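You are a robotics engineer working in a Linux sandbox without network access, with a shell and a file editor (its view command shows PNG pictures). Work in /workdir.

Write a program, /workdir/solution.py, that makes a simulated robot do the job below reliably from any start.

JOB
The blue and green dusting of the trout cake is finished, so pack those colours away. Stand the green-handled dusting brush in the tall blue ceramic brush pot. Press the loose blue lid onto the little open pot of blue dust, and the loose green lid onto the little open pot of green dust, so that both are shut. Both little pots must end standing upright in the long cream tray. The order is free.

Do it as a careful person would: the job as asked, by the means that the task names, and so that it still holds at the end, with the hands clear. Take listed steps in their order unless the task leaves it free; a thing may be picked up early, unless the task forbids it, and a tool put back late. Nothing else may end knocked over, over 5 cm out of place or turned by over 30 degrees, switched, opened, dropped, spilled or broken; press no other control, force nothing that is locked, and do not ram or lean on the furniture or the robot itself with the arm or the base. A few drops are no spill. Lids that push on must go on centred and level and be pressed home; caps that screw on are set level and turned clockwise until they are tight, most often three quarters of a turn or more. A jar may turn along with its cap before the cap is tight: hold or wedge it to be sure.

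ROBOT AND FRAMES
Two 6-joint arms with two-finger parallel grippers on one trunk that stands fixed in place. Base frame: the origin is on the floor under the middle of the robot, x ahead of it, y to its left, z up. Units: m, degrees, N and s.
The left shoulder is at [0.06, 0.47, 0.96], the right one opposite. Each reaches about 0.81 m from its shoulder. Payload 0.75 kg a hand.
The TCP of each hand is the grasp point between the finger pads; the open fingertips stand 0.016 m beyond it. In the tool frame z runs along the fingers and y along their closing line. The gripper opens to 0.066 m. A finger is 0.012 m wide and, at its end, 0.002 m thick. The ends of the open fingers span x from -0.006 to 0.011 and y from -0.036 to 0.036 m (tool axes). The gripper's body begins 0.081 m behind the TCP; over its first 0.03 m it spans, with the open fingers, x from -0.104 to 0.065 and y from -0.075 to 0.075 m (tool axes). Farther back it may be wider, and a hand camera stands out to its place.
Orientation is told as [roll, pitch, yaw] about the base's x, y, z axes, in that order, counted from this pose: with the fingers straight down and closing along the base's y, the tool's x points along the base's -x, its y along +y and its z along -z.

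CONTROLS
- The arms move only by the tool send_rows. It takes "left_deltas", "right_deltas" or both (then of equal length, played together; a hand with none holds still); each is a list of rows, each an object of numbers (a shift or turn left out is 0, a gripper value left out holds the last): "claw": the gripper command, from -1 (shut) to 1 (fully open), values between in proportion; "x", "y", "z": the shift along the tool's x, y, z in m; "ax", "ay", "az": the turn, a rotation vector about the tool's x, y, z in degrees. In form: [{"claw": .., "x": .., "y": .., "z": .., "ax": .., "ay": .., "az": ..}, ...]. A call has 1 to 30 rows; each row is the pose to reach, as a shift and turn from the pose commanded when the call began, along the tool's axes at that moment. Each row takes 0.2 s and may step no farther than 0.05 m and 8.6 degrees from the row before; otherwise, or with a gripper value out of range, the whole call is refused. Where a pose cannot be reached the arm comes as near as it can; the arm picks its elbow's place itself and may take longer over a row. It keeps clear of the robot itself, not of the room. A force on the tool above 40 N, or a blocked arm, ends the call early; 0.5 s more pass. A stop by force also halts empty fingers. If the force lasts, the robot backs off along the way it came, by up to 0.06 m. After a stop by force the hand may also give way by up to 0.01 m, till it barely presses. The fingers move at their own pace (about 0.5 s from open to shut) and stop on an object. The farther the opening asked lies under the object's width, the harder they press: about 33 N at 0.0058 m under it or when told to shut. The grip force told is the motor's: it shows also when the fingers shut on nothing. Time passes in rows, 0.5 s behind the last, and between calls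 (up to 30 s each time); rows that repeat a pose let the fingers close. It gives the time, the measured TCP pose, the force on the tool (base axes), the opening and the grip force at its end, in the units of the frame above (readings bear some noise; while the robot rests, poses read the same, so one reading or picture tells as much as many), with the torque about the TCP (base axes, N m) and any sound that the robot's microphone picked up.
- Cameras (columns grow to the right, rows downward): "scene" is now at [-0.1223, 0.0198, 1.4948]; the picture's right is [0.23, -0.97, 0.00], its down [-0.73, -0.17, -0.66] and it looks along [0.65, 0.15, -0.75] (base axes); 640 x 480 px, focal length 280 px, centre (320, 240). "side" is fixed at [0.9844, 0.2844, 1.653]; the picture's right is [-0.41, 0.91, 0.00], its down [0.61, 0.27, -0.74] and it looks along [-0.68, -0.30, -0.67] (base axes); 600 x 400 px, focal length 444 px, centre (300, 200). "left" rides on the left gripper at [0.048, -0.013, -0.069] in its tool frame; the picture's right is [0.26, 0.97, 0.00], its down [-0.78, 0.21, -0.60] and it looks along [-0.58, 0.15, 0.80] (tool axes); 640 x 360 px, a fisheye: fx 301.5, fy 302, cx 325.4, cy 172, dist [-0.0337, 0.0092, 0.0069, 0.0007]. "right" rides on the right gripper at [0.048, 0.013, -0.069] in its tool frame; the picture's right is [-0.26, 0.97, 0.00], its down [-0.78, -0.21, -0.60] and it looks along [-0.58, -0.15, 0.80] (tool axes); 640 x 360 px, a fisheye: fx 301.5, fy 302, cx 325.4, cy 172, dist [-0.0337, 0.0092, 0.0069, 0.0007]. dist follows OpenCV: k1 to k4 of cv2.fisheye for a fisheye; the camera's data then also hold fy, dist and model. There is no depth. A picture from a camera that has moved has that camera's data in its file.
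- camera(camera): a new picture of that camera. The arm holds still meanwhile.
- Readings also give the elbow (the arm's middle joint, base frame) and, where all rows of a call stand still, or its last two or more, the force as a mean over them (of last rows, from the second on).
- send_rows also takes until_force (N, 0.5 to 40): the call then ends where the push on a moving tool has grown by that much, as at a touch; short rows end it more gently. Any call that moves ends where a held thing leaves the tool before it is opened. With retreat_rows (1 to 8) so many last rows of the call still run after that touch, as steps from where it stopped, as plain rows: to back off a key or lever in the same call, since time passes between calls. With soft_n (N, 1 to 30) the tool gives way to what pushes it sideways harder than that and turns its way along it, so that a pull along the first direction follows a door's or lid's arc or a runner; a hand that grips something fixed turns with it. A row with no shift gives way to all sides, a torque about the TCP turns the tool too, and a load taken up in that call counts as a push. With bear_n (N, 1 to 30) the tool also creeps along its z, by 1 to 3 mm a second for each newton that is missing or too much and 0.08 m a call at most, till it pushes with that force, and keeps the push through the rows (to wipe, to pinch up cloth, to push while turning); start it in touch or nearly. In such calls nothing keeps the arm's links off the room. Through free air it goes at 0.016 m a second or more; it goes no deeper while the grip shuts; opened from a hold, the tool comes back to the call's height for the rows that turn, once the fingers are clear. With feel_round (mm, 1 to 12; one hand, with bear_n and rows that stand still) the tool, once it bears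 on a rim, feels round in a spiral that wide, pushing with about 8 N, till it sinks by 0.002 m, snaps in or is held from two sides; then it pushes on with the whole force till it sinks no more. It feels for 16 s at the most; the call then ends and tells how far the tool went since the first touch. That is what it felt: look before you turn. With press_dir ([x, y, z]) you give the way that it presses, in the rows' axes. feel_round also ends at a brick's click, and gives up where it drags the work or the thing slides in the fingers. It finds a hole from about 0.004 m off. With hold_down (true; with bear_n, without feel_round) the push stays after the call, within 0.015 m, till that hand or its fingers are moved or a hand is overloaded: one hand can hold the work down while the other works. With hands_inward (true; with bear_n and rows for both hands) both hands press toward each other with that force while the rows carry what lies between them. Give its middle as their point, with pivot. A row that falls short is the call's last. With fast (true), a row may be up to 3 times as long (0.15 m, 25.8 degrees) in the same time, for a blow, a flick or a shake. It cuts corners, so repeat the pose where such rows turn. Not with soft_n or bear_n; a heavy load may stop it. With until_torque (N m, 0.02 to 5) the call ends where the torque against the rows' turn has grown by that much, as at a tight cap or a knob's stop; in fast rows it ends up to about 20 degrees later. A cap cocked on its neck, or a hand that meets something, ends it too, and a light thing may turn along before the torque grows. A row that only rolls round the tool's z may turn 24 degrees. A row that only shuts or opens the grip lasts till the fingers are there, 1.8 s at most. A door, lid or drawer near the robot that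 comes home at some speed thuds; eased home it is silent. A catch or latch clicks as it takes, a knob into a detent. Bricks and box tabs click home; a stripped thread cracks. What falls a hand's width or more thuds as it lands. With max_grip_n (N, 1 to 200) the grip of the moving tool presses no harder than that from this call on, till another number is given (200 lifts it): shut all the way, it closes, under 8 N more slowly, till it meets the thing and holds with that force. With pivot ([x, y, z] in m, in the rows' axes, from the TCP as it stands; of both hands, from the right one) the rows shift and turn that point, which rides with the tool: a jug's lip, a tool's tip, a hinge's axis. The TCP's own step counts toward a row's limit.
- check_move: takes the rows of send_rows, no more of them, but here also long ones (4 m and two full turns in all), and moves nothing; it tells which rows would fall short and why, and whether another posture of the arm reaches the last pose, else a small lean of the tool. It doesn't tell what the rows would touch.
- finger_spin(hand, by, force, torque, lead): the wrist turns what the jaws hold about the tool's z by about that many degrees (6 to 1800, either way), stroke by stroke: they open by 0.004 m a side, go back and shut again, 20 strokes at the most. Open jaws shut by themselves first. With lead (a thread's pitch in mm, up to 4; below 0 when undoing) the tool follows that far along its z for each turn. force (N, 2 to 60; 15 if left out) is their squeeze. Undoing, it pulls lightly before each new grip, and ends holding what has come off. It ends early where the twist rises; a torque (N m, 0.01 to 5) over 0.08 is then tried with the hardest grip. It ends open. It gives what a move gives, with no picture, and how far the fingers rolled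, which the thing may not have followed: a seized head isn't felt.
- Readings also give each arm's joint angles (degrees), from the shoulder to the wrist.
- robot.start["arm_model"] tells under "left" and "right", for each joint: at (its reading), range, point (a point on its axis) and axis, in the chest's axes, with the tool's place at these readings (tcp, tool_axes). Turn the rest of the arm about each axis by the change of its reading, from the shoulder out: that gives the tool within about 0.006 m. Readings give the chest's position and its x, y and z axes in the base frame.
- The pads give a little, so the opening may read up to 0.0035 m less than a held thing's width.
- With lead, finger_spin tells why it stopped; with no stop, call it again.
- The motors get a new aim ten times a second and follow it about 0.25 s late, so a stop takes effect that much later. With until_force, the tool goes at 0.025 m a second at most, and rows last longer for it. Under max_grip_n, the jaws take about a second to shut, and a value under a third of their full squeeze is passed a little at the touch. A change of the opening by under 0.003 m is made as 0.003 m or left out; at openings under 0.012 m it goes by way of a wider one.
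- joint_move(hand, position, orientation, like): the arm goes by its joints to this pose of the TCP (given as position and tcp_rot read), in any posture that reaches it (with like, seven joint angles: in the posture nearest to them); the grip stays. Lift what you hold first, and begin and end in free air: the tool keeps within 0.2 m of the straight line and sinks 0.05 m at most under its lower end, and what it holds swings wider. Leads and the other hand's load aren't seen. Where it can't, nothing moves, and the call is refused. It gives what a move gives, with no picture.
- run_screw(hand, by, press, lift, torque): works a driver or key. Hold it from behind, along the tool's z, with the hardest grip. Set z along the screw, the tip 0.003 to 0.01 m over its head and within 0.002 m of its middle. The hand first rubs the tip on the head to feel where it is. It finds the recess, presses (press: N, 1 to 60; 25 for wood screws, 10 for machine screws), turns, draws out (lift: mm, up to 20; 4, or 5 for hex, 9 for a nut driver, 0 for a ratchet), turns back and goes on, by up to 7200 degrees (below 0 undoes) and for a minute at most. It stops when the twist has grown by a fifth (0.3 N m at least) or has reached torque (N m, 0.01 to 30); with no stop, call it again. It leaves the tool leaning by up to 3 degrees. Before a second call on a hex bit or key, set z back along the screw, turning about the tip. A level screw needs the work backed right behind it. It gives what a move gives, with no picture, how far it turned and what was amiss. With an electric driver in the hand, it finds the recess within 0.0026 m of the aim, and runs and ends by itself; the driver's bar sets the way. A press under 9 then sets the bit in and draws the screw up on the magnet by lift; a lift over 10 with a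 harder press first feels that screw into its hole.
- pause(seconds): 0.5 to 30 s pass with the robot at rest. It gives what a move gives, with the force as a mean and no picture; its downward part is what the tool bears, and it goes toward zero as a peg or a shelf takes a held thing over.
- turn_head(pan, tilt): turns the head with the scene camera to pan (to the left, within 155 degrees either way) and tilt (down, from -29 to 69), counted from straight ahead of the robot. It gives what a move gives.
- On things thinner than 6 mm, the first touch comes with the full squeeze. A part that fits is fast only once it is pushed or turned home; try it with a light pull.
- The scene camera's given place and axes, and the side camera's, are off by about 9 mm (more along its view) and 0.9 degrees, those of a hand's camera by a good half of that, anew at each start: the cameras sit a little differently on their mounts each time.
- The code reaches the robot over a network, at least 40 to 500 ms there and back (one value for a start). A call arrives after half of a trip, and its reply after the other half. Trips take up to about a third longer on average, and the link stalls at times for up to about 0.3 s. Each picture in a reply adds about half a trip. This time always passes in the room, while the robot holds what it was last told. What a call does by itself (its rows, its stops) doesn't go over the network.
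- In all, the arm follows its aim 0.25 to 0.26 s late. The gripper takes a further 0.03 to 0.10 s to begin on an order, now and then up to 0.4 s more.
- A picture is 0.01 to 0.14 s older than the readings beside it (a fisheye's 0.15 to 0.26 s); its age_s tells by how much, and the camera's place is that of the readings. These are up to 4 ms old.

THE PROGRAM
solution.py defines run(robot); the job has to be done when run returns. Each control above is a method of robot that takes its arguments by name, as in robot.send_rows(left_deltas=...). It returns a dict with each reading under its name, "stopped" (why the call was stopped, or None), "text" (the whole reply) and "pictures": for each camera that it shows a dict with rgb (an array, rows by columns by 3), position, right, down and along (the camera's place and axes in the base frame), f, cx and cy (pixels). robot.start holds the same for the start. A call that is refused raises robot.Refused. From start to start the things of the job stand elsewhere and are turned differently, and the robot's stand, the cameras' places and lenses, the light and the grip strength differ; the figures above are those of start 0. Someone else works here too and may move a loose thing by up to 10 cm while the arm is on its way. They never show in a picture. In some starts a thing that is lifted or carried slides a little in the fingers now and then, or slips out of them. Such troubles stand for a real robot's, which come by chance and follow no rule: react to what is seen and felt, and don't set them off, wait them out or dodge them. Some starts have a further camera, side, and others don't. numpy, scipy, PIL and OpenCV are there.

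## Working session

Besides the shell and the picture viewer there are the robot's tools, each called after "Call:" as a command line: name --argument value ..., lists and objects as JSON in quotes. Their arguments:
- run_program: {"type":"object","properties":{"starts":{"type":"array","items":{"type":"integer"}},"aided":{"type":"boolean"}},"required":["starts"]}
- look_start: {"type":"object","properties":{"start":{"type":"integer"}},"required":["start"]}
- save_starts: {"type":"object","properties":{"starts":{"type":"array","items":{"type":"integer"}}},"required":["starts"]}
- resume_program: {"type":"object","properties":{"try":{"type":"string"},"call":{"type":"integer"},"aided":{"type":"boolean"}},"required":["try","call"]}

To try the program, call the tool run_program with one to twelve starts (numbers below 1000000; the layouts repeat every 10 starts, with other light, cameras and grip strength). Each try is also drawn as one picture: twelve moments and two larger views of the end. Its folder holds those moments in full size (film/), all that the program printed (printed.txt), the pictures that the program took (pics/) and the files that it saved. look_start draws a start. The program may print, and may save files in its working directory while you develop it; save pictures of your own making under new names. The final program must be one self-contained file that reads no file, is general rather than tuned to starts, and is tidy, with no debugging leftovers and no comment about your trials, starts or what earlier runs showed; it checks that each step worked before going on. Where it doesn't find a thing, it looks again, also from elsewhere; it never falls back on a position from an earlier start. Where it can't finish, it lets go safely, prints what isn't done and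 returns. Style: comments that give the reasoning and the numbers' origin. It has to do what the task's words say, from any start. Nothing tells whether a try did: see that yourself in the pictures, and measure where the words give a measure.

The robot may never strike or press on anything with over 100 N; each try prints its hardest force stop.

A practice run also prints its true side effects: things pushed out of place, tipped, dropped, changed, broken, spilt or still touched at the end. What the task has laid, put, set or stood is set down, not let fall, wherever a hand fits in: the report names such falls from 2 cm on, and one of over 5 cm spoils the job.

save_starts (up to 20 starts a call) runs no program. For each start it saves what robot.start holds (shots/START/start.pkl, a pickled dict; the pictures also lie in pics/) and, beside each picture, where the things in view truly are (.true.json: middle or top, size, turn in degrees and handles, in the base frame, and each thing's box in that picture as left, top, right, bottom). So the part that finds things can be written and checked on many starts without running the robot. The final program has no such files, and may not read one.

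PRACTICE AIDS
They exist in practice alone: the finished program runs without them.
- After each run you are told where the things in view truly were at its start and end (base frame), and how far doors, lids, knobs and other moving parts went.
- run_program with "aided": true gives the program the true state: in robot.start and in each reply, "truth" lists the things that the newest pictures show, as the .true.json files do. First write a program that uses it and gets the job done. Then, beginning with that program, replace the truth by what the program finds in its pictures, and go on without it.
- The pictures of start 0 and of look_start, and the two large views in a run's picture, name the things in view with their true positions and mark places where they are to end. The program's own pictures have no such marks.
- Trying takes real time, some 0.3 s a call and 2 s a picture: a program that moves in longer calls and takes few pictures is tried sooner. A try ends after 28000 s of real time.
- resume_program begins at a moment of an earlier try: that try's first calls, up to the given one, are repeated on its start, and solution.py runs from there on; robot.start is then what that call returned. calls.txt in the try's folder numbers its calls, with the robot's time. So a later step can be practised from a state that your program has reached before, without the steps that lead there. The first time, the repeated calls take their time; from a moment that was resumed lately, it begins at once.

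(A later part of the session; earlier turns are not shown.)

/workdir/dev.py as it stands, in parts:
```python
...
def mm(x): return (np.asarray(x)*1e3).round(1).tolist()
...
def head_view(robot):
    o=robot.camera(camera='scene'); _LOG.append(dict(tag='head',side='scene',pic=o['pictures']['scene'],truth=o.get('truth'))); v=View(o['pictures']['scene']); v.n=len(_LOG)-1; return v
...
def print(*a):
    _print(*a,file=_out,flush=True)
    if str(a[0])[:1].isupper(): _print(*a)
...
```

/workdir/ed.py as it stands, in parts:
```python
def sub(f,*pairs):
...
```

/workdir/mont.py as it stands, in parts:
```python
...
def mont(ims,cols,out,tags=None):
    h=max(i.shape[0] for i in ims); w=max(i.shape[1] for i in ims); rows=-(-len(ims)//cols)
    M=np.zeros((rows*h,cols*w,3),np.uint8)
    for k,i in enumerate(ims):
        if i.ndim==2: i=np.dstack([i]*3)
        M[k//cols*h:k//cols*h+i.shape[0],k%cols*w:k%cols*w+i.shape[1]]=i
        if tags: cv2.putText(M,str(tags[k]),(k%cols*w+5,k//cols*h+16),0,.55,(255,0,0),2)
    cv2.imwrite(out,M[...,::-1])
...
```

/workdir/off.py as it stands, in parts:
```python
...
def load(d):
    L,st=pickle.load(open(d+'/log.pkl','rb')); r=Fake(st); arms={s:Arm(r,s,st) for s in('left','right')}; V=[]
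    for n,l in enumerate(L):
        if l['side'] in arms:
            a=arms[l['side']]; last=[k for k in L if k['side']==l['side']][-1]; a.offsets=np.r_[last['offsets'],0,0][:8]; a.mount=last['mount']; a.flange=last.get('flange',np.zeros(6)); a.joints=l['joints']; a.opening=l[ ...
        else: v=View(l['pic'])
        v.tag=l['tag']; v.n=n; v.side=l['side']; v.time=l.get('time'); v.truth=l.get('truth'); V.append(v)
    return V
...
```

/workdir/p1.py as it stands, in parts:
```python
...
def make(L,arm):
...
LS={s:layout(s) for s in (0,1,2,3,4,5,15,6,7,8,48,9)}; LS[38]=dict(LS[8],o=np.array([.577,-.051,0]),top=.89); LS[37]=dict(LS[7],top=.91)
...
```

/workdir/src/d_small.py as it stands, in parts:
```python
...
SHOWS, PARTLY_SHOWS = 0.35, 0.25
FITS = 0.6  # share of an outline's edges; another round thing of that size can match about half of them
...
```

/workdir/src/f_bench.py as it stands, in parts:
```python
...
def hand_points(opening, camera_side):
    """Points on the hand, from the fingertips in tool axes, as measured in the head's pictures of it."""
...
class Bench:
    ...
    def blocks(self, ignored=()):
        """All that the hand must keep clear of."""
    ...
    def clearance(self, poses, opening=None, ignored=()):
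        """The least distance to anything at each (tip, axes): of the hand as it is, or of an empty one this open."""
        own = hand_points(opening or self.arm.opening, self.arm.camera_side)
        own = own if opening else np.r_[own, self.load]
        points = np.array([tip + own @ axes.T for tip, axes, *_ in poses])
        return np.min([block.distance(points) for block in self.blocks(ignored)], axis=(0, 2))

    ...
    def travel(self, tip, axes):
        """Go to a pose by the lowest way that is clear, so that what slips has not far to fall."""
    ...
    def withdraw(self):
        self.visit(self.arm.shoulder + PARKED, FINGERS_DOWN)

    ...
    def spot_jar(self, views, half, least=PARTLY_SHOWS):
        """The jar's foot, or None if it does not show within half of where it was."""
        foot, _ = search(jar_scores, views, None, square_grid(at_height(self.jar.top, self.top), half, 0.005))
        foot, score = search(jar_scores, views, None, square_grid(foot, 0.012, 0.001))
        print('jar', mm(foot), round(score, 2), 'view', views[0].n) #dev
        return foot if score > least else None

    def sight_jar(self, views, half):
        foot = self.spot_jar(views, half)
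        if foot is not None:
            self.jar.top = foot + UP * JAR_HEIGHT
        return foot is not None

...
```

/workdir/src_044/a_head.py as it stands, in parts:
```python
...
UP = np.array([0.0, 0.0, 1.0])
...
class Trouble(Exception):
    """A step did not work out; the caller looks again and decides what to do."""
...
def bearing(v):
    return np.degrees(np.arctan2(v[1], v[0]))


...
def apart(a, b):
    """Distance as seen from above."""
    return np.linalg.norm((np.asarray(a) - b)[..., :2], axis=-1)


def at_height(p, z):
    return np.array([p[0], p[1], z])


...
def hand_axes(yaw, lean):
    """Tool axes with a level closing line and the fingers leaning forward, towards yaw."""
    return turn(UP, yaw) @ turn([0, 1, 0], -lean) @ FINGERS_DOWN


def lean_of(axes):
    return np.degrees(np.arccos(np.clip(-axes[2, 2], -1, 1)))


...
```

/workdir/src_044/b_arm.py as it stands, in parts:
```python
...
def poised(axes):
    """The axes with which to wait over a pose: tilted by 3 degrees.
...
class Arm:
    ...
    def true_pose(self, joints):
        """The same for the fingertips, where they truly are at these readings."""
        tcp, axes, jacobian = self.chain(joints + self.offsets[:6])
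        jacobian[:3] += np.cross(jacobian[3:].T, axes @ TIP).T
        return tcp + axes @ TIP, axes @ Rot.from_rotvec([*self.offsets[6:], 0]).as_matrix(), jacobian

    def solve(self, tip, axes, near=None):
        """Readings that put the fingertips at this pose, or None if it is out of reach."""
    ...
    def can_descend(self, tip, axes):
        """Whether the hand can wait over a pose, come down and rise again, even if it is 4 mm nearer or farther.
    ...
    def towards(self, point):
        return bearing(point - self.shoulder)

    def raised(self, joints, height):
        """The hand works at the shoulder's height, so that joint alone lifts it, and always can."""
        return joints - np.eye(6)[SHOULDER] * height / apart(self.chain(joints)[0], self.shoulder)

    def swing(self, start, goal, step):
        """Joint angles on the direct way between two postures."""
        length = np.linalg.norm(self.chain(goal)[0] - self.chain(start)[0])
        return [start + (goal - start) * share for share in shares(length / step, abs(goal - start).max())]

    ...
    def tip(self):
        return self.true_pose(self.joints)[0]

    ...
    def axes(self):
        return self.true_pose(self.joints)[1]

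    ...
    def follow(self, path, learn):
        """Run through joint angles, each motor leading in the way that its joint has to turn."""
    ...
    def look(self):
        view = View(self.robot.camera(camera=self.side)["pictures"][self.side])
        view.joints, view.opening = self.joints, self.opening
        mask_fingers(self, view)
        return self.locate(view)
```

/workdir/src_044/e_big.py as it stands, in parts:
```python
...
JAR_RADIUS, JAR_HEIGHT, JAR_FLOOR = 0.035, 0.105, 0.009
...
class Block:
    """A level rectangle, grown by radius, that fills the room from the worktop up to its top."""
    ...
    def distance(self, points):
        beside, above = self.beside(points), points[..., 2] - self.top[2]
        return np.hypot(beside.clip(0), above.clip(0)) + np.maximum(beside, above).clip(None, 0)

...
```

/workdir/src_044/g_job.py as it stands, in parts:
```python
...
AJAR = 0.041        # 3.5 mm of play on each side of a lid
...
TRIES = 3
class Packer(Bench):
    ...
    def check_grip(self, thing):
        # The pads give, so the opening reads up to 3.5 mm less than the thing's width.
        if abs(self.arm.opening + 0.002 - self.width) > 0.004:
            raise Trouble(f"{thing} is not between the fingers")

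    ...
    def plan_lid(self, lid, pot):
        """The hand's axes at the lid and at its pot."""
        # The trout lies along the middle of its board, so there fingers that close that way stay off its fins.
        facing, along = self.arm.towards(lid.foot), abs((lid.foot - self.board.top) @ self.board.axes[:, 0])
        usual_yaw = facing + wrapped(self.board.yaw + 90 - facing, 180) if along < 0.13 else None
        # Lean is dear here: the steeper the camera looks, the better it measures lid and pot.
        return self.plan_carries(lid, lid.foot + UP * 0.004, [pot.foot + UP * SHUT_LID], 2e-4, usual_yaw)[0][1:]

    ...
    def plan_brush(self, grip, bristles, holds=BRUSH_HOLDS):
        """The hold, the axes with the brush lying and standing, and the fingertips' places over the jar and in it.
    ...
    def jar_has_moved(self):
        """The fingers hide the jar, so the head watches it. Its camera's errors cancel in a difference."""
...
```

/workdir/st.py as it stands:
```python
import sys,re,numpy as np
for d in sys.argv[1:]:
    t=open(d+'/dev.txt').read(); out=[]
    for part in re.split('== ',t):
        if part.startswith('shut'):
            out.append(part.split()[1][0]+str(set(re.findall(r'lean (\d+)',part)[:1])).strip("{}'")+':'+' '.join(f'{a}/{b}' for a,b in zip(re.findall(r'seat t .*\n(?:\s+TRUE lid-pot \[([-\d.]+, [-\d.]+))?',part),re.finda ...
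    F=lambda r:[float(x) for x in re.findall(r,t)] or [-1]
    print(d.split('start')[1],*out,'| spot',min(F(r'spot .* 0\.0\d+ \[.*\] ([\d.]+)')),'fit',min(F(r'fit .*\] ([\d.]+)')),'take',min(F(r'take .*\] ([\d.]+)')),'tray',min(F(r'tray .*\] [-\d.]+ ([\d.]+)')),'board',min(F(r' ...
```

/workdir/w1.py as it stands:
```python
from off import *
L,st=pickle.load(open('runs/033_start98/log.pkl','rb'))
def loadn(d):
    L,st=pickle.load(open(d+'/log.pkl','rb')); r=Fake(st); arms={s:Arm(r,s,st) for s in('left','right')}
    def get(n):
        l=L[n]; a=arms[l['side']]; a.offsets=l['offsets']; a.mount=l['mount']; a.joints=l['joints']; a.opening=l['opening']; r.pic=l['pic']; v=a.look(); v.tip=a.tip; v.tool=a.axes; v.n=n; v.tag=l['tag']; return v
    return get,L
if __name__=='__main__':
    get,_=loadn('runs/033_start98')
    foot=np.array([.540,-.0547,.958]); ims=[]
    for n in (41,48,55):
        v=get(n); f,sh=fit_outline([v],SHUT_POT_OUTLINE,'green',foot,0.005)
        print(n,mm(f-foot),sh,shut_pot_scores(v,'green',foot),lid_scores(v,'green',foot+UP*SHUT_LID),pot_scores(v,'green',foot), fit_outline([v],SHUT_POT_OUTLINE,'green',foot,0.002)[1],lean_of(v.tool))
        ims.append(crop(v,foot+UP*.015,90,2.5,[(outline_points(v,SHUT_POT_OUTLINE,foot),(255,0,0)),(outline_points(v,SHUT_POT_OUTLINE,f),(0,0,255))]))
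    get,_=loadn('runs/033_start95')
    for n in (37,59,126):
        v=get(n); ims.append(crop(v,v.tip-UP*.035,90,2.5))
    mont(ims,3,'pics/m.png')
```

```bash
cd /workdir && cat ed.py; cat exp4.py; sed -n 340,400p src/g_job.py
```

```text
def sub(f,*pairs):
    f=__import__('glob').glob('/workdir/src/'+f+'_*.py')[0] if len(f)==1 else f
    s=open(f).read()
    for a,b in zip(pairs[::2],pairs[1::2]):
        if isinstance(a,tuple):
            i=s.index(a[0]); j=s.index(a[1],i) if a[1] else len(s); s=s[:i]+b+s[j:]
        else:
            assert s.count(a)==1,(f,a,s.count(a)); s=s.replace(a,b)
    open(f,'w').write(s)


# test only: falsify beliefs once, which is the same as someone moving the thing after it was seen
_done=set(); _rng=[None]
def _off(s,lo,hi,a0=0,a1=360):
    if _rng[0] is None: _rng[0]=np.random.default_rng(int(abs(s.top)*1e6))
    r=_rng[0]; return heading(r.uniform(a0,a1))*r.uniform(lo,hi)
def _once(k):
    if k in _done: return False
    _done.add(k); return True
def _shift(s,thing,lo,hi):
    for _ in range(300):
        p=thing.foot+_off(s,lo,hi)
        if s.board.beside(p)<-.02 and min(b.distance(p+UP*.004) for b in s.blocks([thing]) if b is not s.board and b.half[0]<1)>.035 and apart(p,s.arm.shoulder)<.66:
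            print('FAKE',thing,mm(p-thing.foot)); thing.foot=p; return
_pl=Packer.plan_lid
def _pl2(s,lid,pot):
    if _once('lid'): _shift(s,lid,.03,.1)
    elif _once('pot'): _shift(s,pot,.03,.1)
    elif lid.colour=='blue' and _once('lid2'): _shift(s,lid,.006,.02)
    elif lid.colour=='blue' and _once('pot2'): _shift(s,pot,.006,.025)
    return _pl(s,lid,pot)
Packer.plan_lid=_pl2
_ps=Packer.plan_stow
def _ps2(s,pot):
    if _once('spot'): _shift(s,pot,.008,.06)
    elif _once('tray'):
        d=_off(s,.04,.09,-170,-100); print('FAKE tray',mm(d)); s.tray=Block(s.tray.top+d,s.tray.yaw,TRAY_SIZE)
    return _ps(s,pot)
Packer.plan_stow=_ps2
_lb=Packer.locate_brush
def _lb2(s,views):
    end,yaw=_lb(s,views)
    if _once('brush'): d=_off(s,.01,.05,90,200); end=end+d; print('FAKE brush',mm(d))
    return end,yaw
Packer.locate_brush=_lb2
_co=Packer.close_on
def _co2(s,thing,w):
    _co(s,thing,w)
    if thing=='the brush' and _once('jar'):
        d=_off(s,.03,.08,-60,60); print('FAKE jar',mm(d)); s.jar.top=s.jar.top+d; s.jar_from_head=s.jar_from_head+d
Packer.close_on=_co2
    def jar_has_moved(self):
        """The fingers hide the jar, so the head watches it. Its camera's errors cancel in a difference."""
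        before, now = self.jar_from_head, self.spot_jar([head_view(self.arm.robot)], 0.15, 0.35)
        if now is None or (before is not None and apart(before, now) < 0.018):  # half the mouth's radius
            return False
        self.jar_from_head = now
        if before is not None:
            self.jar.top = self.jar.top + now - before
        return before is not None

    def brush_in_jar(self, views):
        """Whether a green streak shows in the jar's mouth."""
        grid = square_grid(self.jar.top, 0.06, 0.001)
        areas = []
        for view in views:
            green = ndimage.white_tophat(tint(sample(view.log, view.project(grid)), "green"), 21)
            areas.append(((green > 0.15) & view.sees(grid) & (self.jar.beside(grid) < 0)).sum())
        print('in jar', areas, 'view', views[0].n) #dev
        return max(areas) > 40  # mm²; in some pictures the bristles or a finger hide the handle

    def stand_brush(self):
        arm = self.arm
        arm.grip(OPEN)
        views = self.locate_jar()
        self.brush_up = self.brush_done = self.brush_in_jar(views)
        if self.brush_done:
            return
        self.withdraw()
        self.jar_from_head = self.spot_jar([head_view(arm.robot)], 0.06)
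        end, bristles = self.locate_brush(views + self.survey_views)
        grip = at_height(end, self.top) + heading(bristles) * BRUSH_GRIP
        hold, grasp, *_ = self.plan_brush(grip, bristles)
        arm.grip(BRUSH_AJAR)
        self.travel(grip + UP * 0.03, grasp)
        if self.jar_has_moved() or not handle_shows(arm.look(), end, bristles):
            raise Trouble("the brush or its pot is not where it was")
        arm.touch_down(grip, grasp)
        say(arm, 'down', grip) #dev
        self.close_on("the brush", BRUSH_WIDTH)
        self.load = (end + heading(bristles) * np.linspace(0, BRUSH_LENGTH, 12)[:, None] - arm.tip) @ arm.axes
        arm.move(grip + UP * 0.02, grasp, 0.005)
        for _ in range(TRIES):
            self.check_grip("the brush")
            *_, standing, over, inside = self.plan_brush(grip, bristles, [hold])
            self.travel(over, standing)
            if not self.jar_has_moved():
                break
        self.check_grip("the brush")
        arm.look(); bsay(arm) #dev
        arm.move(inside, standing, 0.008, learn=False)
        say(arm, 'in', inside); bsay(arm) #dev
        self.let_go(-standing[:, 2] * 0.06)
        self.brush_up = True
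        self.brush_done = self.brush_in_jar(self.locate_jar())
        if not self.brush_done:
            raise Trouble("the brush is not in its pot")

    # The whole job

    def to_do(self):
        """The steps that are left, by name, with their arguments."""
```

```bash
cd /workdir && python3 - <<'E'
from ed import sub
sub('f',
'''        self.board = self.tray = None
''','''        self.board = self.tray = None
        self.head_error = None  # where the head's camera sees the jar, from where the hand's does
''',
('    def clearance(self','    def on_surface'),
'''    def clearance(self, poses, opening=None, blocks=None):
        """The least distance to anything at each (tip, axes): of the hand as it is, or of an empty one this open."""
        own = hand_points(opening or self.arm.opening, self.arm.camera_side)
        own = own if opening else np.r_[own, self.load]
        points = np.array([tip + own @ axes.T for tip, axes, *_ in poses])
        return np.min([block.distance(points) for block in blocks or self.blocks()], axis=(0, 2))

    def may_meet_jar(self, poses):
        """Whether the hand would come within 10 mm of the jar, if someone moved that as far as they may."""
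        return self.clearance(poses, blocks=[Block(self.jar.top, radius=JAR_RADIUS + 0.1)]).min() < 0.01

''',
('    def travel(self','    def clear_over'),
'''    def travel(self, tip, axes, keep_low=False):
        """Go to a pose by the lowest way that is clear.

        The jar tips at a touch, and someone may put it in the way. So near it the hand stays over its rim, and
        looks before it comes down. With keep_low it looks first instead, so that what slips has not far to fall.
        """
        arm = self.arm
        goal = arm.solve(tip, axes)
        if goal is None:
            raise Trouble(f"{np.round(tip, 3)} is out of the {arm.side} arm's reach")
        rooms = self.clearance([(arm.tip, arm.axes), (tip, axes)])
        low, high = sorted([arm.tip[2], tip[2]])
        for z in np.r_[low, high + np.arange(0, 0.2, 0.015)]:
            over_start, over_goal = arm.raised(arm.joints, max(z - arm.tip[2], 0)), arm.raised(goal, max(z - tip[2], 0))
            poses = [arm.true_pose(joints) for joints in arm.swing(over_start, over_goal, 0.015)]
            # Clear means by 10 mm, or by as much as at the way's tighter end.
            if self.clearance(poses).min() > min(0.01, *rooms - 0.001) and (keep_low or not self.may_meet_jar(poses)):
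                break
        stops = [arm.joints, over_start, over_goal, goal]
        if self.may_meet_jar([(tip, axes)]):
            if not keep_low:
                arm.pass_through(stops[:3])
                stops = stops[2:]
            if self.jar_has_moved():
                raise Trouble("the brush pot has been moved")
        arm.pass_through(stops)

''',
'''    def locate_jar(self):''',
'''    def jar_has_moved(self):
        """Whether the jar now shows in another place, which is then noted. None if the arm hides it."""
        foot = self.spot_jar([head_view(self.arm.robot)], 0.15, SHOWS)
        if foot is None:
            foot = self.spot_jar([self.arm.look()], 0.15, SHOWS)
        elif self.head_error is not None:
            foot = foot - self.head_error
        elif apart(foot, self.jar.top) < 0.045:  # no more than the errors of the two cameras explain
            self.head_error = at_height(foot - self.jar.top, 0)
            return False
        if foot is None:
            return None
        moved = apart(foot, self.jar.top) > 0.018  # half the mouth's radius
        if moved:
            self.jar.top = foot + UP * JAR_HEIGHT
        return moved

    def locate_jar(self):''',
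'''        if share > FITS and score + share > 1:  # the fainter its colour, the better its outline must fit
''',
'''        # The fainter its colour, the better its outline must fit; less well if it was just found at that very place.
        if share > (SHOWS if level and apart(foot, near) < 0.003 else FITS) and score + share > 1:
''')
sub('b','''    def rise_to(self, z):''','''    def pass_through(self, postures):
        """From the first of these joint angles by way of the others, without a halt."""
        legs = [self.swing(a, b, 0.025) for a, b in zip(postures, postures[1:]) if (a != b).any()]
        self.follow(sum(legs, []), learn=True)

    def rise_to(self, z):''')
sub('g',
'''        self.jar_from_head = None  # where the head's camera last saw the jar
''','',
'self.clearance(poses, AJAR, [thing])','self.clearance(poses, AJAR, self.blocks(ignored=[thing]))',
'self.travel(aside, axes)','self.travel(aside, axes, keep_low=True)',
'axes @ self.held + nudge, poised(axes))','axes @ self.held + nudge, poised(axes), keep_low=True)',
'at_tray @ self.held, poised(at_tray))','at_tray @ self.held, poised(at_tray), keep_low=True)',
('    def jar_has_moved','    def brush_in_jar'),
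'''    def carry_brush(self, grip, bristles, hold):
        """Bring the brush over the jar, wherever that is by then. Returns the pose in which it will stand inside."""
        hidden = self.head_error is None  # then the head is no judge of whether the jar is still there
        for _ in range(TRIES):
            *_, standing, over, inside = self.plan_brush(grip, bristles, [hold])
            self.travel(over, standing)
            self.check_grip("the brush")
            moved = self.jar_has_moved()
            if moved is None and not hidden:
                self.withdraw()
                if self.jar_has_moved() is None:
                    raise Trouble("the brush pot is no longer to be seen")
                hidden = True
            elif not moved:
                return inside, standing
        raise Trouble("the brush pot does not stay in its place")

''',
'''        self.jar_from_head = self.spot_jar([head_view(arm.robot)], 0.06)
''','''        self.head_error = None  # the fingers will hide the jar, so match the head's camera to this fresh sighting
        if self.jar_has_moved():
            raise Trouble("the brush pot has been moved")
''',
('''        for _ in range(TRIES):
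            self.check_grip("the brush")''','        arm.look(); bsay'),
'''        self.check_grip("the brush")
        inside, standing = self.carry_brush(grip, bristles, hold)
''')
E
sed -n 18,30p src/g_job.py; ./mk; python3 - <<'E'
import pickle,collections,numpy as np
R=pickle.load(open('/workdir/x2.pkl','rb'))
print(sorted([(round(r[4],3),r[0]) for r in R if r[2]=='head' and r[3]>.35])[::-3][:12])
E
```

```text
class Packer(Bench):
    """The steps of the job. Each looks first, checks its result, and raises Trouble if that is wrong."""

    def __init__(self, arm, spot, jar, earlier):
        super().__init__(arm, spot, jar, earlier)
        self.taken_from = None     # the pose in which the hand took what it holds
        self.held = None           # the foot of a held lid or pot, from the fingertips in tool axes
        self.width = None          # of the held thing
        self.blocked = []          # places in the tray that the hand did not get down to
        self.brush_done = self.fell_short = False

    # Choosing grasps

1738 solution.py
[(0.037, '033_start80'), (0.037, '033_start66'), (0.031, '032_start76'), (0.03, '043_start600'), (0.029, '033_start92'), (0.028, '032_start67'), (0.024, '043_start607'), (0.024, '033_start95'), (0.024, '032_start70'), (0.023, '043_start607'), (0.021, '043_start38'), (0.021, '032_start72')]
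```

```bash
cd /workdir && python3 - <<'E'
from ed import sub
sub('f',
('    def jar_has_moved','    def locate_jar'),
'''    def match_head(self, view):
        """The fingers often hide the jar, so the head watches it too. Its camera's error is taken from this picture."""
        foot = self.spot_jar([view], 0.06)
        self.head_error = None if foot is None else at_height(foot - self.jar.top, 0)

    def jar_has_moved(self):
        """Whether the jar now shows in another place, which is then noted. None if the arm hides it."""
        foot = None if self.head_error is None else self.spot_jar([head_view(self.arm.robot)], 0.15, SHOWS)
        foot = self.spot_jar([self.arm.look()], 0.13, SHOWS) if foot is None else foot - self.head_error
        if foot is None:
            return None
        moved = apart(foot, self.jar.top) > 0.018  # half the mouth's radius
        if moved:
            self.jar.top = foot + UP * JAR_HEIGHT
        return moved

''',
'''        fingers, views = [], []
''','''        from_head, fingers, views = head_view(arm.robot), [], []
''',
'''        self.sight_jar(views, 0.1)
''','''        self.sight_jar(views, 0.1)
        self.match_head(from_head)
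''')
sub('g',
'''        self.head_error = None  # the fingers will hide the jar, so match the head's camera to this fresh sighting
        if self.jar_has_moved():
            raise Trouble("the brush pot has been moved")
''','''        self.match_head(head_view(arm.robot))
''',
'''        self.taken_from = None     # the pose in which the hand took what it holds
        self.held = None           # the foot of a held lid or pot, from the fingertips in tool axes
        self.width = None          # of the held thing
        self.blocked = []          # places''','''        self.taken_from = None  # the pose in which the hand took what it holds
        self.held = None        # the foot of a held lid or pot, from the fingertips in tool axes
        self.width = None       # of the held thing
        self.blocked = []       # places''')
E
./mk; grep -n 'def rise_to' -A3 src/b_arm.py
```

```text
1736 solution.py
233:    def rise_to(self, z):
234-        if self.tip[2] < z:
235-            self.follow(self.swing(self.joints, self.raised(self.joints, z - self.tip[2]), 0.01), learn=False)
236-
```

Call:
run_program --starts '[1008,1016,1012,55]'

```text
start 1008: the program ran to its end; ended at 500 s after 278 calls; force stops 0; side effects: none; picture: runs/046_start1008/film.png
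truly, at the start (base frame, m): dusting brush middle [0.334, -0.058, 0.898], turned -3.0 degrees; brush pot middle [0.401, -0.177, 0.943], turned -115.0 degrees; blue dust pot middle [0.577, -0.051, 0.953], turned 51.0 degrees; pot tray top [0.592, -0.107, 0.894], turned 157.0 degrees; green dust pot middle [0.548, 0.038, 0.953], turned 25.0 degrees; black pot lid middle [0.394, 0.628, 0.919], turned 84.0 degrees; black dust pot middle [0.394, 0.628, 0.905], turned 84.0 degrees; flat brush middle [0.398, -0.302, 0.895], turned -90.0 degrees; yellow dust pot middle [0.403, 0.718, 0.905], turned 84.0 degrees; pink pot lid middle [0.378, -0.35, 0.894], turned 84.0 degrees; green pot lid middle [0.5, 0.075, 0.942], turned 84.0 degrees; trout cake middle [0.597, 0.183, 0.979], turned 109.0 degrees; water glass middle [0.58, 0.68, 0.929], turned 84.0 degrees; white dust pot middle [0.411, 0.797, 0.905], turned 84.0 degrees; blue pot lid middle [0.603, -0.005, 0.942], turned 84.0 degrees; pot tray middle [0.592, -0.107, 0.898], turned 157.0 degrees
truly, at the end (base frame, m): dusting brush middle [0.413, -0.161, 0.989], turned -15.0 degrees; brush pot middle [0.401, -0.177, 0.943], turned -115.0 degrees; blue dust pot middle [0.606, -0.127, 0.909], turned 51.0 degrees; pot tray top [0.592, -0.107, 0.894], turned 157.0 degrees; green dust pot middle [0.659, -0.124, 0.909], turned 7.0 degrees; pink dust pot middle [0.321, -0.47, 0.906], turned 104.0 degrees; work sheet middle [0.403, -0.453, 0.891], its own corners [[0.542, -0.657, 0.892], [0.554, -0.257, 0.892], [0.264, -0.249, 0.891], [0.252, -0.649, 0.891]], 100% lying open; black pot lid middle [0.394, 0.628, 0.919], turned 84.0 degrees; pink pot lid middle [0.378, -0.35, 0.894], turned 84.0 degrees; mixing dish middle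 [0.459, -0.443, 0.898], turned 84.0 degrees; black dust pot middle [0.394, 0.628, 0.905], turned 84.0 degrees; flat brush middle [0.398, -0.302, 0.895], turned -90.0 degrees; yellow dust pot middle [0.403, 0.718, 0.905], turned 84.0 degrees; trout cake middle [0.594, 0.18, 0.979], turned 104.0 degrees; water glass middle [0.58, 0.68, 0.929], turned 84.0 degrees; white dust pot middle [0.411, 0.797, 0.905], turned 84.0 degrees
truly, parts that move: wooden turntable turns from 0 (shut) to 360 (open) degrees: -0 at the start, -5.9 to 0.1 on the way, -5.7 at the end
Trouble: the blue lid is not between the fingers.
Both pots are shut and stand in the tray; the brush stands in its pot.

start 1016: the program ran to its end; ended at 479 s after 243 calls; force stops 0; side effects: none; picture: runs/046_start1016/film.png
truly, at the start (base frame, m): dusting brush middle [0.409, 0.204, 0.911], turned 1.0 degrees; brush pot middle [0.41, 0.067, 0.957], turned 89.0 degrees; blue dust pot middle [0.651, 0.227, 0.966], turned 56.0 degrees; pot tray top [0.595, 0.146, 0.907], turned -159.0 degrees; green dust pot middle [0.616, 0.314, 0.966], turned 30.0 degrees; green pot lid middle [0.566, 0.348, 0.955], turned 89.0 degrees; pink dust pot middle [0.426, -0.209, 0.919], turned 109.0 degrees; work sheet middle [0.507, -0.186, 0.904], its own corners [[0.66, -0.38, 0.905], [0.643, 0.02, 0.905], [0.353, 0.007, 0.904], [0.371, -0.392, 0.904]], 100% lying open; trout cake middle [0.654, 0.462, 0.992], turned 114.0 degrees; pot tray middle [0.595, 0.146, 0.911], turned -159.0 degrees; blue pot lid middle [0.674, 0.275, 0.955], turned 89.0 degrees
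truly, at the end (base frame, m): dusting brush middle [0.43, 0.062, 1.002], turned -110.0 degrees; brush pot middle [0.41, 0.067, 0.957], turned 89.0 degrees; blue dust pot middle [0.539, 0.098, 0.922], turned 0.0 degrees; pot tray top [0.595, 0.146, 0.907], turned -159.0 degrees; green dust pot middle [0.558, 0.149, 0.922], turned 12.0 degrees; trout cake middle [0.654, 0.463, 0.992], turned 114.0 degrees; pink dust pot middle [0.426, -0.209, 0.919], turned 109.0 degrees; wooden turntable middle [0.619, 0.486, 0.931], turned to 0.2 degrees (shut 0.0, open 360.0); cake board middle [0.666, 0.464, 0.946], turned 114.0 degrees; work sheet middle [0.507, -0.186, 0.904], its own corners [[0.66, -0.38, 0.905], [0.643, 0.02, 0.905], [0.353, 0.007, 0.904], [0.371, -0.392, 0.904]], 100% lying open
truly, parts that move: wooden turntable turns from 0 (shut) to 360 (open) degrees: -0 at the start, -0.4 to 0.5 on the way, 0.2 at the end
Both pots are shut and stand in the tray; the brush stands in its pot.

start 1012: the program ran to its end; ended at 420 s after 227 calls; force stops 0; side effects: none; picture: runs/046_start1012/film.png
truly, at the start (base frame, m): dusting brush middle [0.323, -0.557, 0.906], turned -2.0 degrees; brush pot middle [0.316, -0.694, 0.952], turned 85.0 degrees; blue dust pot middle [0.566, -0.547, 0.961], turned 52.0 degrees; pot tray top [0.549, -0.624, 0.902], turned 110.0 degrees; green dust pot middle [0.536, -0.458, 0.961], turned 26.0 degrees; teal pot lid middle [0.392, 0.378, 0.927], turned 85.0 degrees; teal dust pot middle [0.392, 0.378, 0.913], turned 85.0 degrees; white pot lid middle [0.386, 0.299, 0.927], turned 85.0 degrees; green pot lid middle [0.488, -0.422, 0.95], turned 85.0 degrees; white dust pot middle [0.386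, 0.299, 0.913], turned 85.0 degrees; trout cake middle [0.582, -0.312, 0.987], turned 110.0 degrees; yellow pot lid middle [0.379, 0.219, 0.927], turned 85.0 degrees; wooden turntable middle [0.549, -0.286, 0.926], turned to -0.0 degrees (shut 0.0, open 360.0); yellow dust pot middle [0.379, 0.219, 0.913], turned 85.0 degrees; ramekin middle [0.578, 0.444, 0.922], turned 85.0 degrees; cake board middle [0.594, -0.311, 0.941], turned 110.0 degrees
truly, at the end (base frame, m): dusting brush middle [0.335, -0.703, 0.997], turned -123.0 degrees; brush pot middle [0.316, -0.695, 0.952], turned 85.0 degrees; blue dust pot middle [0.591, -0.679, 0.917], turned 40.0 degrees; pot tray top [0.549, -0.624, 0.902], turned 110.0 degrees; green dust pot middle [0.548, -0.65, 0.917], turned 5.0 degrees; teal pot lid middle [0.392, 0.378, 0.927], turned 85.0 degrees; teal dust pot middle [0.392, 0.378, 0.913], turned 85.0 degrees; white pot lid middle [0.386, 0.299, 0.927], turned 85.0 degrees; white dust pot middle [0.386, 0.299, 0.913], turned 85.0 degrees; yellow pot lid middle [0.379, 0.219, 0.927], turned 85.0 degrees; yellow dust pot middle [0.379, 0.219, 0.913], turned 85.0 degrees; trout cake middle [0.582, -0.312, 0.987], turned 111.0 degrees; ramekin middle [0.578, 0.444, 0.922], turned 85.0 degrees; green pot lid middle [0.548, -0.65, 0.931], turned 45.0 degrees; wooden turntable middle [0.549, -0.286, 0.926], turned to 0.2 degrees (shut 0.0, open 360.0); pot tray middle [0.549, -0.624, 0.906], turned 110.0 degrees
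truly, parts that move: wooden turntable turns from 0 (shut) to 360 (open) degrees: -0 at the start, -0 to 0.4 on the way, 0.2 at the end
Both pots are shut and stand in the tray; the brush stands in its pot.

start 55: the program ran to its end; ended at 415 s after 224 calls; force stops 0; side effects: none; picture: runs/046_start55/film.png
truly, at the start (base frame, m): dusting brush middle [0.34, 0.115, 0.901], turned 10.0 degrees; brush pot middle [0.36, -0.021, 0.947], turned 97.0 degrees; blue dust pot middle [0.576, 0.172, 0.957], turned 64.0 degrees; pot tray top [0.62, 0.108, 0.898], turned -34.0 degrees; green dust pot middle [0.529, 0.253, 0.957], turned 38.0 degrees; green pot lid middle [0.474, 0.279, 0.945], turned 97.0 degrees; pink dust pot middle [0.416, -0.291, 0.909], turned 117.0 degrees; trout cake middle [0.546, 0.406, 0.983], turned 122.0 degrees; wooden turntable middle [0.508, 0.424, 0.922], turned to -0.0 degrees (shut 0.0, open 360.0); cake board middle [0.557, 0.409, 0.937], turned 122.0 degrees; work sheet middle [0.492, -0.257, 0.895], its own corners [[0.672, -0.427, 0.896], [0.597, -0.034, 0.895], [0.312, -0.088, 0.895], [0.387, -0.481, 0.895]], 100% lying open; blue pot lid middle [0.592, 0.223, 0.945], turned 97.0 degrees; mixing dish middle [0.545, -0.236, 0.902], turned 97.0 degrees; pink pot lid middle [0.446, -0.162, 0.898], turned 97.0 degrees
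truly, at the end (base frame, m): dusting brush middle [0.381, -0.024, 0.992], turned -103.0 degrees; brush pot middle [0.36, -0.023, 0.947], turned 96.0 degrees; blue dust pot middle [0.608, 0.087, 0.913], turned 40.0 degrees; pot tray top [0.62, 0.108, 0.898], turned -34.0 degrees; green dust pot middle [0.657, 0.093, 0.913], turned 31.0 degrees; trout cake middle [0.546, 0.407, 0.983], turned 123.0 degrees; wooden turntable middle [0.508, 0.424, 0.922], turned to 1.6 degrees (shut 0.0, open 360.0); pink dust pot middle [0.416, -0.291, 0.909], turned 117.0 degrees; cake board middle [0.558, 0.41, 0.937], turned 123.0 degrees; work sheet middle [0.492, -0.257, 0.895], its own corners [[0.672, -0.427, 0.896], [0.597, -0.034, 0.895], [0.312, -0.088, 0.895], [0.387, -0.481, 0.895]], 100% lying open; black dust pot middle [0.252, 0.797, 0.909], turned 97.0 degrees; mixing dish middle [0.545, -0.236, 0.902], turned 97.0 degrees; pink pot lid middle [0.446, -0.162, 0.898], turned 97.0 degrees
truly, parts that move: wooden turntable turns from 0 (shut) to 360 (open) degrees: -0 at the start, -0 to 1.8 on the way, 1.6 at the end
Both pots are shut and stand in the tray; the brush stands in its pot.
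```

```bash
cd /workdir; python3 st.py runs/046_start*; grep -vE '^(board|tray|  known|head|  spot)' runs/046_start1008/dev.txt | sed -E "s/ D \[[^]]*\]//" | cut -c1-150; grep -E '^jar|^==' runs/046_start1016/dev.txt | tr '\n' ';' | cut -c1-1200
```

```text
1008 g50:/27.7 /26.0 p20 bset(): p b46:/26.1 p20 | spot 0.59 fit 0.58 take 0.69 tray 0.39 board 0.31 jar 0.0 brush 0.92 [(493), (648), (0)] touch 6 Trouble: the blue lid is not between the fingers.
1012 g10:/26.1 p14 b11:/25.7 p20 | spot 0.48 fit 0.77 take 0.73 tray 0.49 board 0.18 jar 0.5 brush 0.9 [(525), (549), (0)] touch 5
1016 g18:/26.3 p20 b34:/26.4 p20 | spot 0.52 fit 0.73 take 0.69 tray 0.53 board 0.34 jar 0.63 brush 0.91 [(0), (527), (532)] touch 5
55 g11:/26.2 p20 b22:/26.0 p14 | spot 0.47 fit 0.78 take 0.86 tray 0.47 board 0.29 jar 0.36 brush 0.92 [(6), (567), (611)] touch 5
top 0.8907771408050102 right [ 0.   0.1  0.   1.9 -2.3  0.3 -0.  -0.3] [ 0.5 -5.3 -1.8 -0.  -0.4 -0.1]
jar [407.4, -171.4, 890.8] 0.98 view 7
jar [416.1, -179.3, 890.8] 0.79 view 3
== shut green 65.8
  fit the green open pot [550.4, 45.3, 940.0] 0.69 view 22
  fit the green lid [502.0, 81.6, 939.7] 0.8 view 25
take the green lid [-0.7, -0.2, 0.0] 0.94 view 28
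   touch [-0.3, 0.2, 1.1] 3.0
down t 116.2 [-0.0, 0.3, 1.1] F [-7.0, -11.0, 3.0] w 0.0409 0.1
grip t 117.6 [0.0, 0.0, 0.0] F [-8.0, -12.0, 4.0] w 0.0321 31.3
held [0.8, -0.0, 0.8] [1.5, 0.2, -0.1] 0.79 lean 50 view 29
jar [355.5, -160.0, 890.8] 0.07 view 30
jar [280.6, -298.2, 890.8] 0.0 view 31
jar [415.4, -179.7, 890.8] 0.76 view 33
held [0.8, -0.0, 0.8] [2.5, -2.5, -1.5] 0.43 lean 52 view 32
  fit the green open pot [549.6, 45.3, 939.6] 0.58 view 32
over 3 slide 0.0 [-0.2, 0.7, -18.6]
seat t 130.3 [-1.6, 0.3, 3.2] F [-7.0, -8.0, 2.0] w 0.0321 30.6
push rise 27.7 t 132.3 [-1.6, 0.2, 2.9] F [-15.0, -16.0, 2.0] w 0.0321 31.2
jar [415.8, -178.7, 890.8] 0.83 view 36
jar [416.0, -179.4, 890.8] 0.8 view 38
held [0.8, -0.0, 0.8] [3.3, -0.2, -2.2] 0.49 lean 52 view 37
  fit the green open pot [548.9, 44.1, 939.6] 0.63 view 37
over 3 slide 0.0 [-0.5, -0.8, -20.9]
seat t 144.8 [-2.0, -0.4, 1.5] F [1.0, 0.0, 6.0] w 0.0321 30.9
push rise 26.0 t 146.8 [-1.8, -0.5, 1.2] F [1.0, 3.0, 9.0] w 0.0321 30.5
press 8 t 148.9 [-0.8, -0.3, -1.0] F [-12.0, -12.0, 6.0] w 0.0321 30.3
press 14 t 150.9 [-1.2, 0.4, -1.3] F [-11.0, -11.0, 11.0] w 0.0321 30.8
press 20 t 152.9 [-1.6, 1.4, -1.7] F [-9.0, -9.0, 17.0] w 0.0321 31.0 heard: snap
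== stow green 158.7
  fit the green shut pot [549.1, 42.7, 939.7] 0.74 view 44
plan [662.5, -114.6, 894.8] [5.9, 20.5] [50]
take the green shut pot [-1.1, -0.1, -0.0] 0.7 view 47
down t 191.9 [-0.0, -0.2, 20.5] F [-10.0, -11.0, -0.0] w 0.0409 0.0
grip t 193.3 [0.0, 0.0, 0.0] F [-16.0, -18.0, 1.0] w 0.0323 30.9
held [15.4, 0.0, 13.2] [16.9, 0.2, 11.5] 0.7 lean 50 view 48
jar [416.1, -178.9, 890.8] 0.81 view 49
   touch [0.4, -0.2, 0.3] 3.0
set t 205.5 [0.2, -0.4, 0.2] F [-6.0, -2.0, 3.0] w 0.0323 31.0
  fit the green shut pot [662.4, -115.5, 895.2] 0.77 view 50
== shut blue 221.8
  fit the blue open pot [578.7, -44.1, 939.6] 0.82 view 53
  fit the blue lid [604.2, 1.7, 939.4] 0.89 view 56
take the blue lid [-1.0, -0.5, 0.0] 0.93 view 59
   touch [0.5, 0.5, 2.4] 3.0
down t 256.1 [0.8, 0.1, 2.2] F [-19.0, -16.0, -1.0] w 0.0411 0.3
grip t 257.5 [0.0, 0.0, 0.0] F [-8.0, -7.0, 3.0] w 0.0 17.3
Trouble: the blue lid is not between the fingers.
== shut blue 263.5
  fit the blue open pot [550.1, -45.5, 939.2] 0.79 view 60
  fit the blue lid [587.8, -14.9, 939.4] 0.84 view 63
jar [415.8, -179.0, 890.8] 0.82 view 66
take the blue lid [-1.1, -0.1, -0.0] 0.88 view 67
   touch [0.9, 0.2, 0.3] 3.0
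down t 297.0 [0.8, -0.4, 0.3] F [-17.0, -16.0, -0.0] w 0.0407 0.1
grip t 298.4 [0.0, 0.0, 0.0] F [-21.0, -17.0, 0.0] w 0.0321 31.0
held [0.9, 0.0, -0.7] [0.6, 0.3, -0.3] 0.39 lean 46 view 68
jar [416.1, -179.1, 890.8] 0.81 view 69
jar [415.6, -178.7, 890.8] 0.81 view 71
held [0.6, 0.3, -0.3] [2.3, -0.2, -2.1] 0.66 lean 48 view 70
  fit the blue open pot [550.0, -45.2, 939.3] 0.67 view 70
over 3 slide 0.0 [0.5, 0.0, -21.0]
seat t 311.7 [-0.9, -0.1, 1.4] F [-11.0, -11.0, 0.0] w 0.0321 31.0
push rise 26.1 t 313.7 [-0.6, -0.3, 1.4] F [-6.0, -5.0, 5.0] w 0.0321 31.1
press 8 t 315.7 [-0.3, 0.2, -0.2] F [-1.0, 0.0, 11.0] w 0.0321 31.1
press 14 t 317.7 [-0.5, 0.4, -0.4] F [-7.0, -5.0, 12.0] w 0.0321 31.4
press 20 t 319.7 [-1.2, 0.6, -1.2] F [-0.0, 0.0, 20.0] w 0.0321 30.7 heard: snap
== stow blue 325.7
  fit the blue shut pot [551.6, -45.4, 939.4] 0.78 view 77
plan [609.4, -119.0, 894.8] [7.6, 21.4] [34]
take the blue shut pot [-0.6, -0.3, -0.1] 0.69 view 80
down t 360.1 [0.0, -0.5, 22.5] F [-3.0, -3.0, 3.0] w 0.0409 0.0
grip t 361.5 [0.0, 0.0, 0.0] F [-6.0, -7.0, 2.0] w 0.0323 31.1
held [12.6, 0.0, 18.6] [13.0, -0.0, 18.3] 0.73 lean 34 view 81
jar [416.3, -179.2, 890.8] 0.8 view 82
   touch [-0.5, -0.5, -0.1] 3.0
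set t 371.9 [-0.7, -0.3, -0.1] F [-4.0, -2.0, 4.0] w 0.0323 31.1
jar [415.8, -178.8, 890.8] 0.8 view 83
jar [415.6, -179.0, 890.8] 0.81 view 85
jar [415.4, -178.9, 890.8] 0.8 view 87
  fit the blue shut pot [609.7, -119.7, 895.1] 0.81 view 84
== stand_brush 394.3
jar [409.5, -170.5, 890.8] 0.8 view 89
in jar [np.int64(0), np.int64(0), np.int64(0)] view 89
jar [415.7, -179.1, 890.8] 0.81 view 92
brush [335.7, -145.0, 895.8] 89.0 0.93
brush [334.0, -145.0, 895.8] 88.0 0.92 view 93
plan brush (np.float64(0.04151352121165839), (1, 10))
jar [415.8, -179.3, 890.8] 0.78 view 96
jar [360.4, -161.7, 890.8] 0.11 view 97
jar [380.5, -197.5, 890.8] 0.03 view 98
handle [1 1 1 1 1 1 1 1 1 0 0 0 0 0 0 0 0 0 0 0 0]
   touch [-0.1, 0.3, 0.6] 3.0
down t 448.9 [0.3, 0.2, 0.6] F [-7.0, -13.0, 4.0] w 0.0341 0.6
grip t 450.3 [0.0, 0.0, 0.0] F [-14.0, -24.0, -0.0] w 0.0097 30.9
plan brush (np.float64(0.04151352121165839), (1, 10))
jar [416.0, -179.0, 890.8] 0.81 view 100
     q [ 29. -11. 111.  64.  34. 104.]
in t 463.5 [1.0, 0.2, 6.9] F [3.0, 3.0, 10.0] w 0.0097 30.4
     q [ 28.  -4. 127. 104.  33.  59.]
jar [409.5, -168.0, 890.8] 0.54 view 102
in jar [np.int64(493), np.int64(648), np.int64(0)] view 102
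== inspect_tray 483.7
Both pots are shut and stand in the tray; the brush stands in its pot.
jar [428.4, 84.0, 905.4] 0.73 view 7;jar [416.9, 72.6, 905.4] 0.75 view 3;== shut green 74.5;== stow green 152.3;jar [416.7, 72.8, 905.4] 0.75 view 41;jar [417.1, 72.6, 905.4] 0.75 view 42;jar [417.5, 72.5, 905.4] 0.74 view 44;jar [417.4, 72.4, 905.4] 0.74 view 46;== shut blue 227.2;== stow blue 292.4;jar [416.9, 72.6, 905.4] 0.75 view 67;jar [415.8, 72.4, 905.4] 0.68 view 68;jar [415.8, 72.4, 905.4] 0.67 view 70;jar [415.3, 72.5, 905.4] 0.66 view 72;== stand_brush 369.7;jar [429.7, 85.0, 905.4] 0.75 view 74;jar [415.2, 72.5, 905.4] 0.68 view 77;jar [415.2, 72.5, 905.4] 0.68 view 81;jar [416.4, 72.3, 905.4] 0.64 view 83;jar [429.1, 85.7, 905.4] 0.63 view 85;== inspect_tray 459.7;
```

```bash
cd /workdir && awk '$2>245 && $2<266' runs/046_start1008/calls.txt | tr '\n' ';'; cat > x3.py <<'E'
from p1 import *
from w1 import loadn
get,L=loadn('runs/046_start1008')
v=get(59); print(mm(v.tip),lean_of(v.tool),bearing(v.tool[:,1])-90,np.degrees(v.joints).round())
a=ARMS[1]; p=make(LS[38],a); p.lids['green'].seen=p.pots['green'].seen=False
A,B=p.plan_lid(p.lids['blue'],p.pots['blue']); print(lean_of(A),bearing(A[:,1])-90,bearing(B[:,1])-90)
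own=hand_points(AJAR,1)
for b in p.blocks([p.lids['blue']]):
    d=b.distance(p.lids['blue'].foot+own@A.T); d[abs(own[:,2])<.02]=9; print(mm(b.top),mm(d.min()),mm(own[d.argmin()]))
mont([get(n).rgb[::-1,::-1] for n in (57,59,64,67)],2,'o.png')
E
python3 x3.py; grep -E '^board' runs/046_start1008/dev.txt
```

```text
144 245.1 s camera;145 246.8 s send_rows;146 251.2 s send_rows;147 251.3 s camera;148 254.0 s send_rows;149 256.1 s send_rows;150 257.5 s send_rows;151 261.1 s send_rows;152 261.9 s joint_move;153 263.5 s send_rows;154 264.7 s send_rows;[603.9, 1.8, 965.0] 52.363711247131846 40.85564586887787 [40. 45. 50.  1. 35. -1.]
49.99999999995 50.52290643842278 39.012020950964455
[0.0, 0.0, 890.0] 59.0 [5.8, -33.1, -24.0]
[401.0, -177.0, 995.0] 64.0 [48.0, 0.0, -220.0]
[610.4, 183.9, 938.0] 11.0 [5.8, -33.1, -24.0]
[610.4, 183.9, 1018.0] 51.0 [-17.6, 22.5, -24.0]
[688.2, -146.8, 904.0] 110.8 [19.0, -78.0, -91.0]
[495.8, -65.2, 904.0] 55.9 [59.0, 28.0, -102.0]
[613.3, -55.8, 904.0] 45.9 [5.8, -33.1, -24.0]
[570.7, -156.2, 904.0] 66.3 [59.0, 2.0, -102.0]
[577.0, -51.0, 966.5] -0.9 [10.6, -20.5, -48.0]
board [614.9, 190.2, 939.8] 110.0 0.53
board [608.9, 190.2, 939.8] 109.625 0.43
board [607.3, 190.1, 939.8] 110.0 0.31
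board [603.7, 183.9, 939.8] 104.75 0.33
board [606.0, 184.3, 939.8] 104.375 0.41
```

View /workdir/o.png

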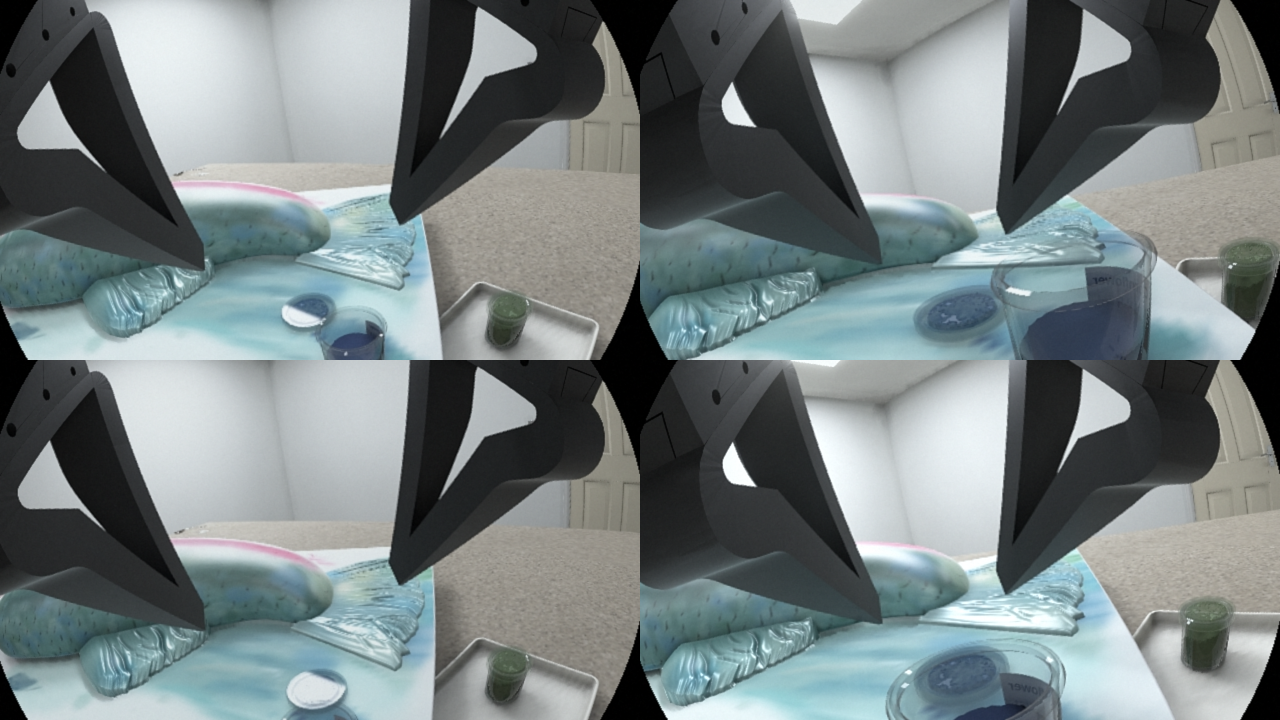

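```bash
cd /workdir && cat > x4.py <<'E'
from p1 import *
L,st=pickle.load(open('runs/046_start1008/log.pkl','rb'))
for a in ARMS[::-1]:
  if a.side=='right': a.offsets=L[59]['offsets']
  p=make(LS[38],a); p.lids['green'].seen=p.pots['green'].seen=False
  lid=p.lids['blue']
  if a.side=='right': lid.foot=np.array([604.2,1.7,939.4])/1e3; p.pots['blue'].foot=np.array([578.7,-44.1,939.6])/1e3
  print(a.side,a.towards(lid.foot),apart(lid.foot,a.shoulder),apart(p.pots['blue'].foot,a.shoulder))
  B=[b for b in p.blocks([lid]) if b.top[2]>lid.foot[2]+.003]
  for lean in range(38,59,2):
    row=[]
    for d in range(-30,31,5):
        A=hand_axes(a.towards(lid.foot)+d,lean)
        row.append('%5.1f'%(1e3*min(p.clearance([(lid.foot,A)],o,B)[0] for o in (AJAR,.034))) if a.can_descend(lid.foot+UP*.004,A) else '    .')
    print(lean,*row)
E
python3 x4.py
```

```text
right 40.90757092855189 0.7203278767339218 0.6713032250779076
38     .     .     .     .     .     .     .     .     .     .     .     .     .
40     .     .     .     .     .     .     .     .     .     .     .     .     .
42     .     .     .     .     .     .     .     .     .     .     .     .     .
44     .     .     .     .     .     .     .     .     .     .     .     .     .
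46     .     .     .     .     .     .     .     .     .     .     .     .     .
48     .     .     .     .     .     .     .     .     .     .     .     .     .
50     .     .     .     .     .  -6.0  -6.0  -6.0     .     .     .     .     .
52     .     .     .  -6.7  -7.5  -7.5  -7.5  -7.5  -4.8  -0.8     .     .     .
54     .     . -11.6  -7.1  -9.1  -9.1  -9.1  -8.9  -5.2  -1.1   3.0     .     .
56     . -13.8 -12.0  -7.4  -9.8 -10.6 -10.6  -9.5  -5.6  -1.5   2.8  -1.5     .
58     . -13.8 -12.2  -7.7  -9.7 -12.3 -12.3 -10.0  -6.0  -1.7   2.5  -1.8     .
left -41.162449414639205 0.7221278710530943 0.7341231776752455
38     .     .     .     .     .     .     .     .     .     .     .     .     .
40     .     .     .     .     .     .     .     .     .     .     .     .     .
42     .     .     .     .     .     .     .     .     .     .     .     .     .
44     .     .     .     .     .     .     .     .     .     .     .     .     .
46     .     .     .     .     .     .     .     .     .     .     .     .     .
48     .     .     .     .     .     .     .     .     .     .     .     .     .
50     .     .     .     .     . -28.7 -19.2  -9.5     .     .     .     .     .
52     .     .     . -38.9 -37.4 -28.1 -18.5  -8.7  -1.4   1.2     .     .     .
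54     .     . -41.9 -41.9 -37.0 -27.5 -17.8  -7.9  -0.9  -0.6  -0.6     .     .
56     .     . -44.9 -44.9 -36.5 -27.0 -17.1  -7.1  -2.6  -2.6   1.2     .     .
58     . -47.9 -47.9 -45.4 -36.1 -26.5 -16.6  -6.5  -4.6  -4.6   3.3   5.6     .
```

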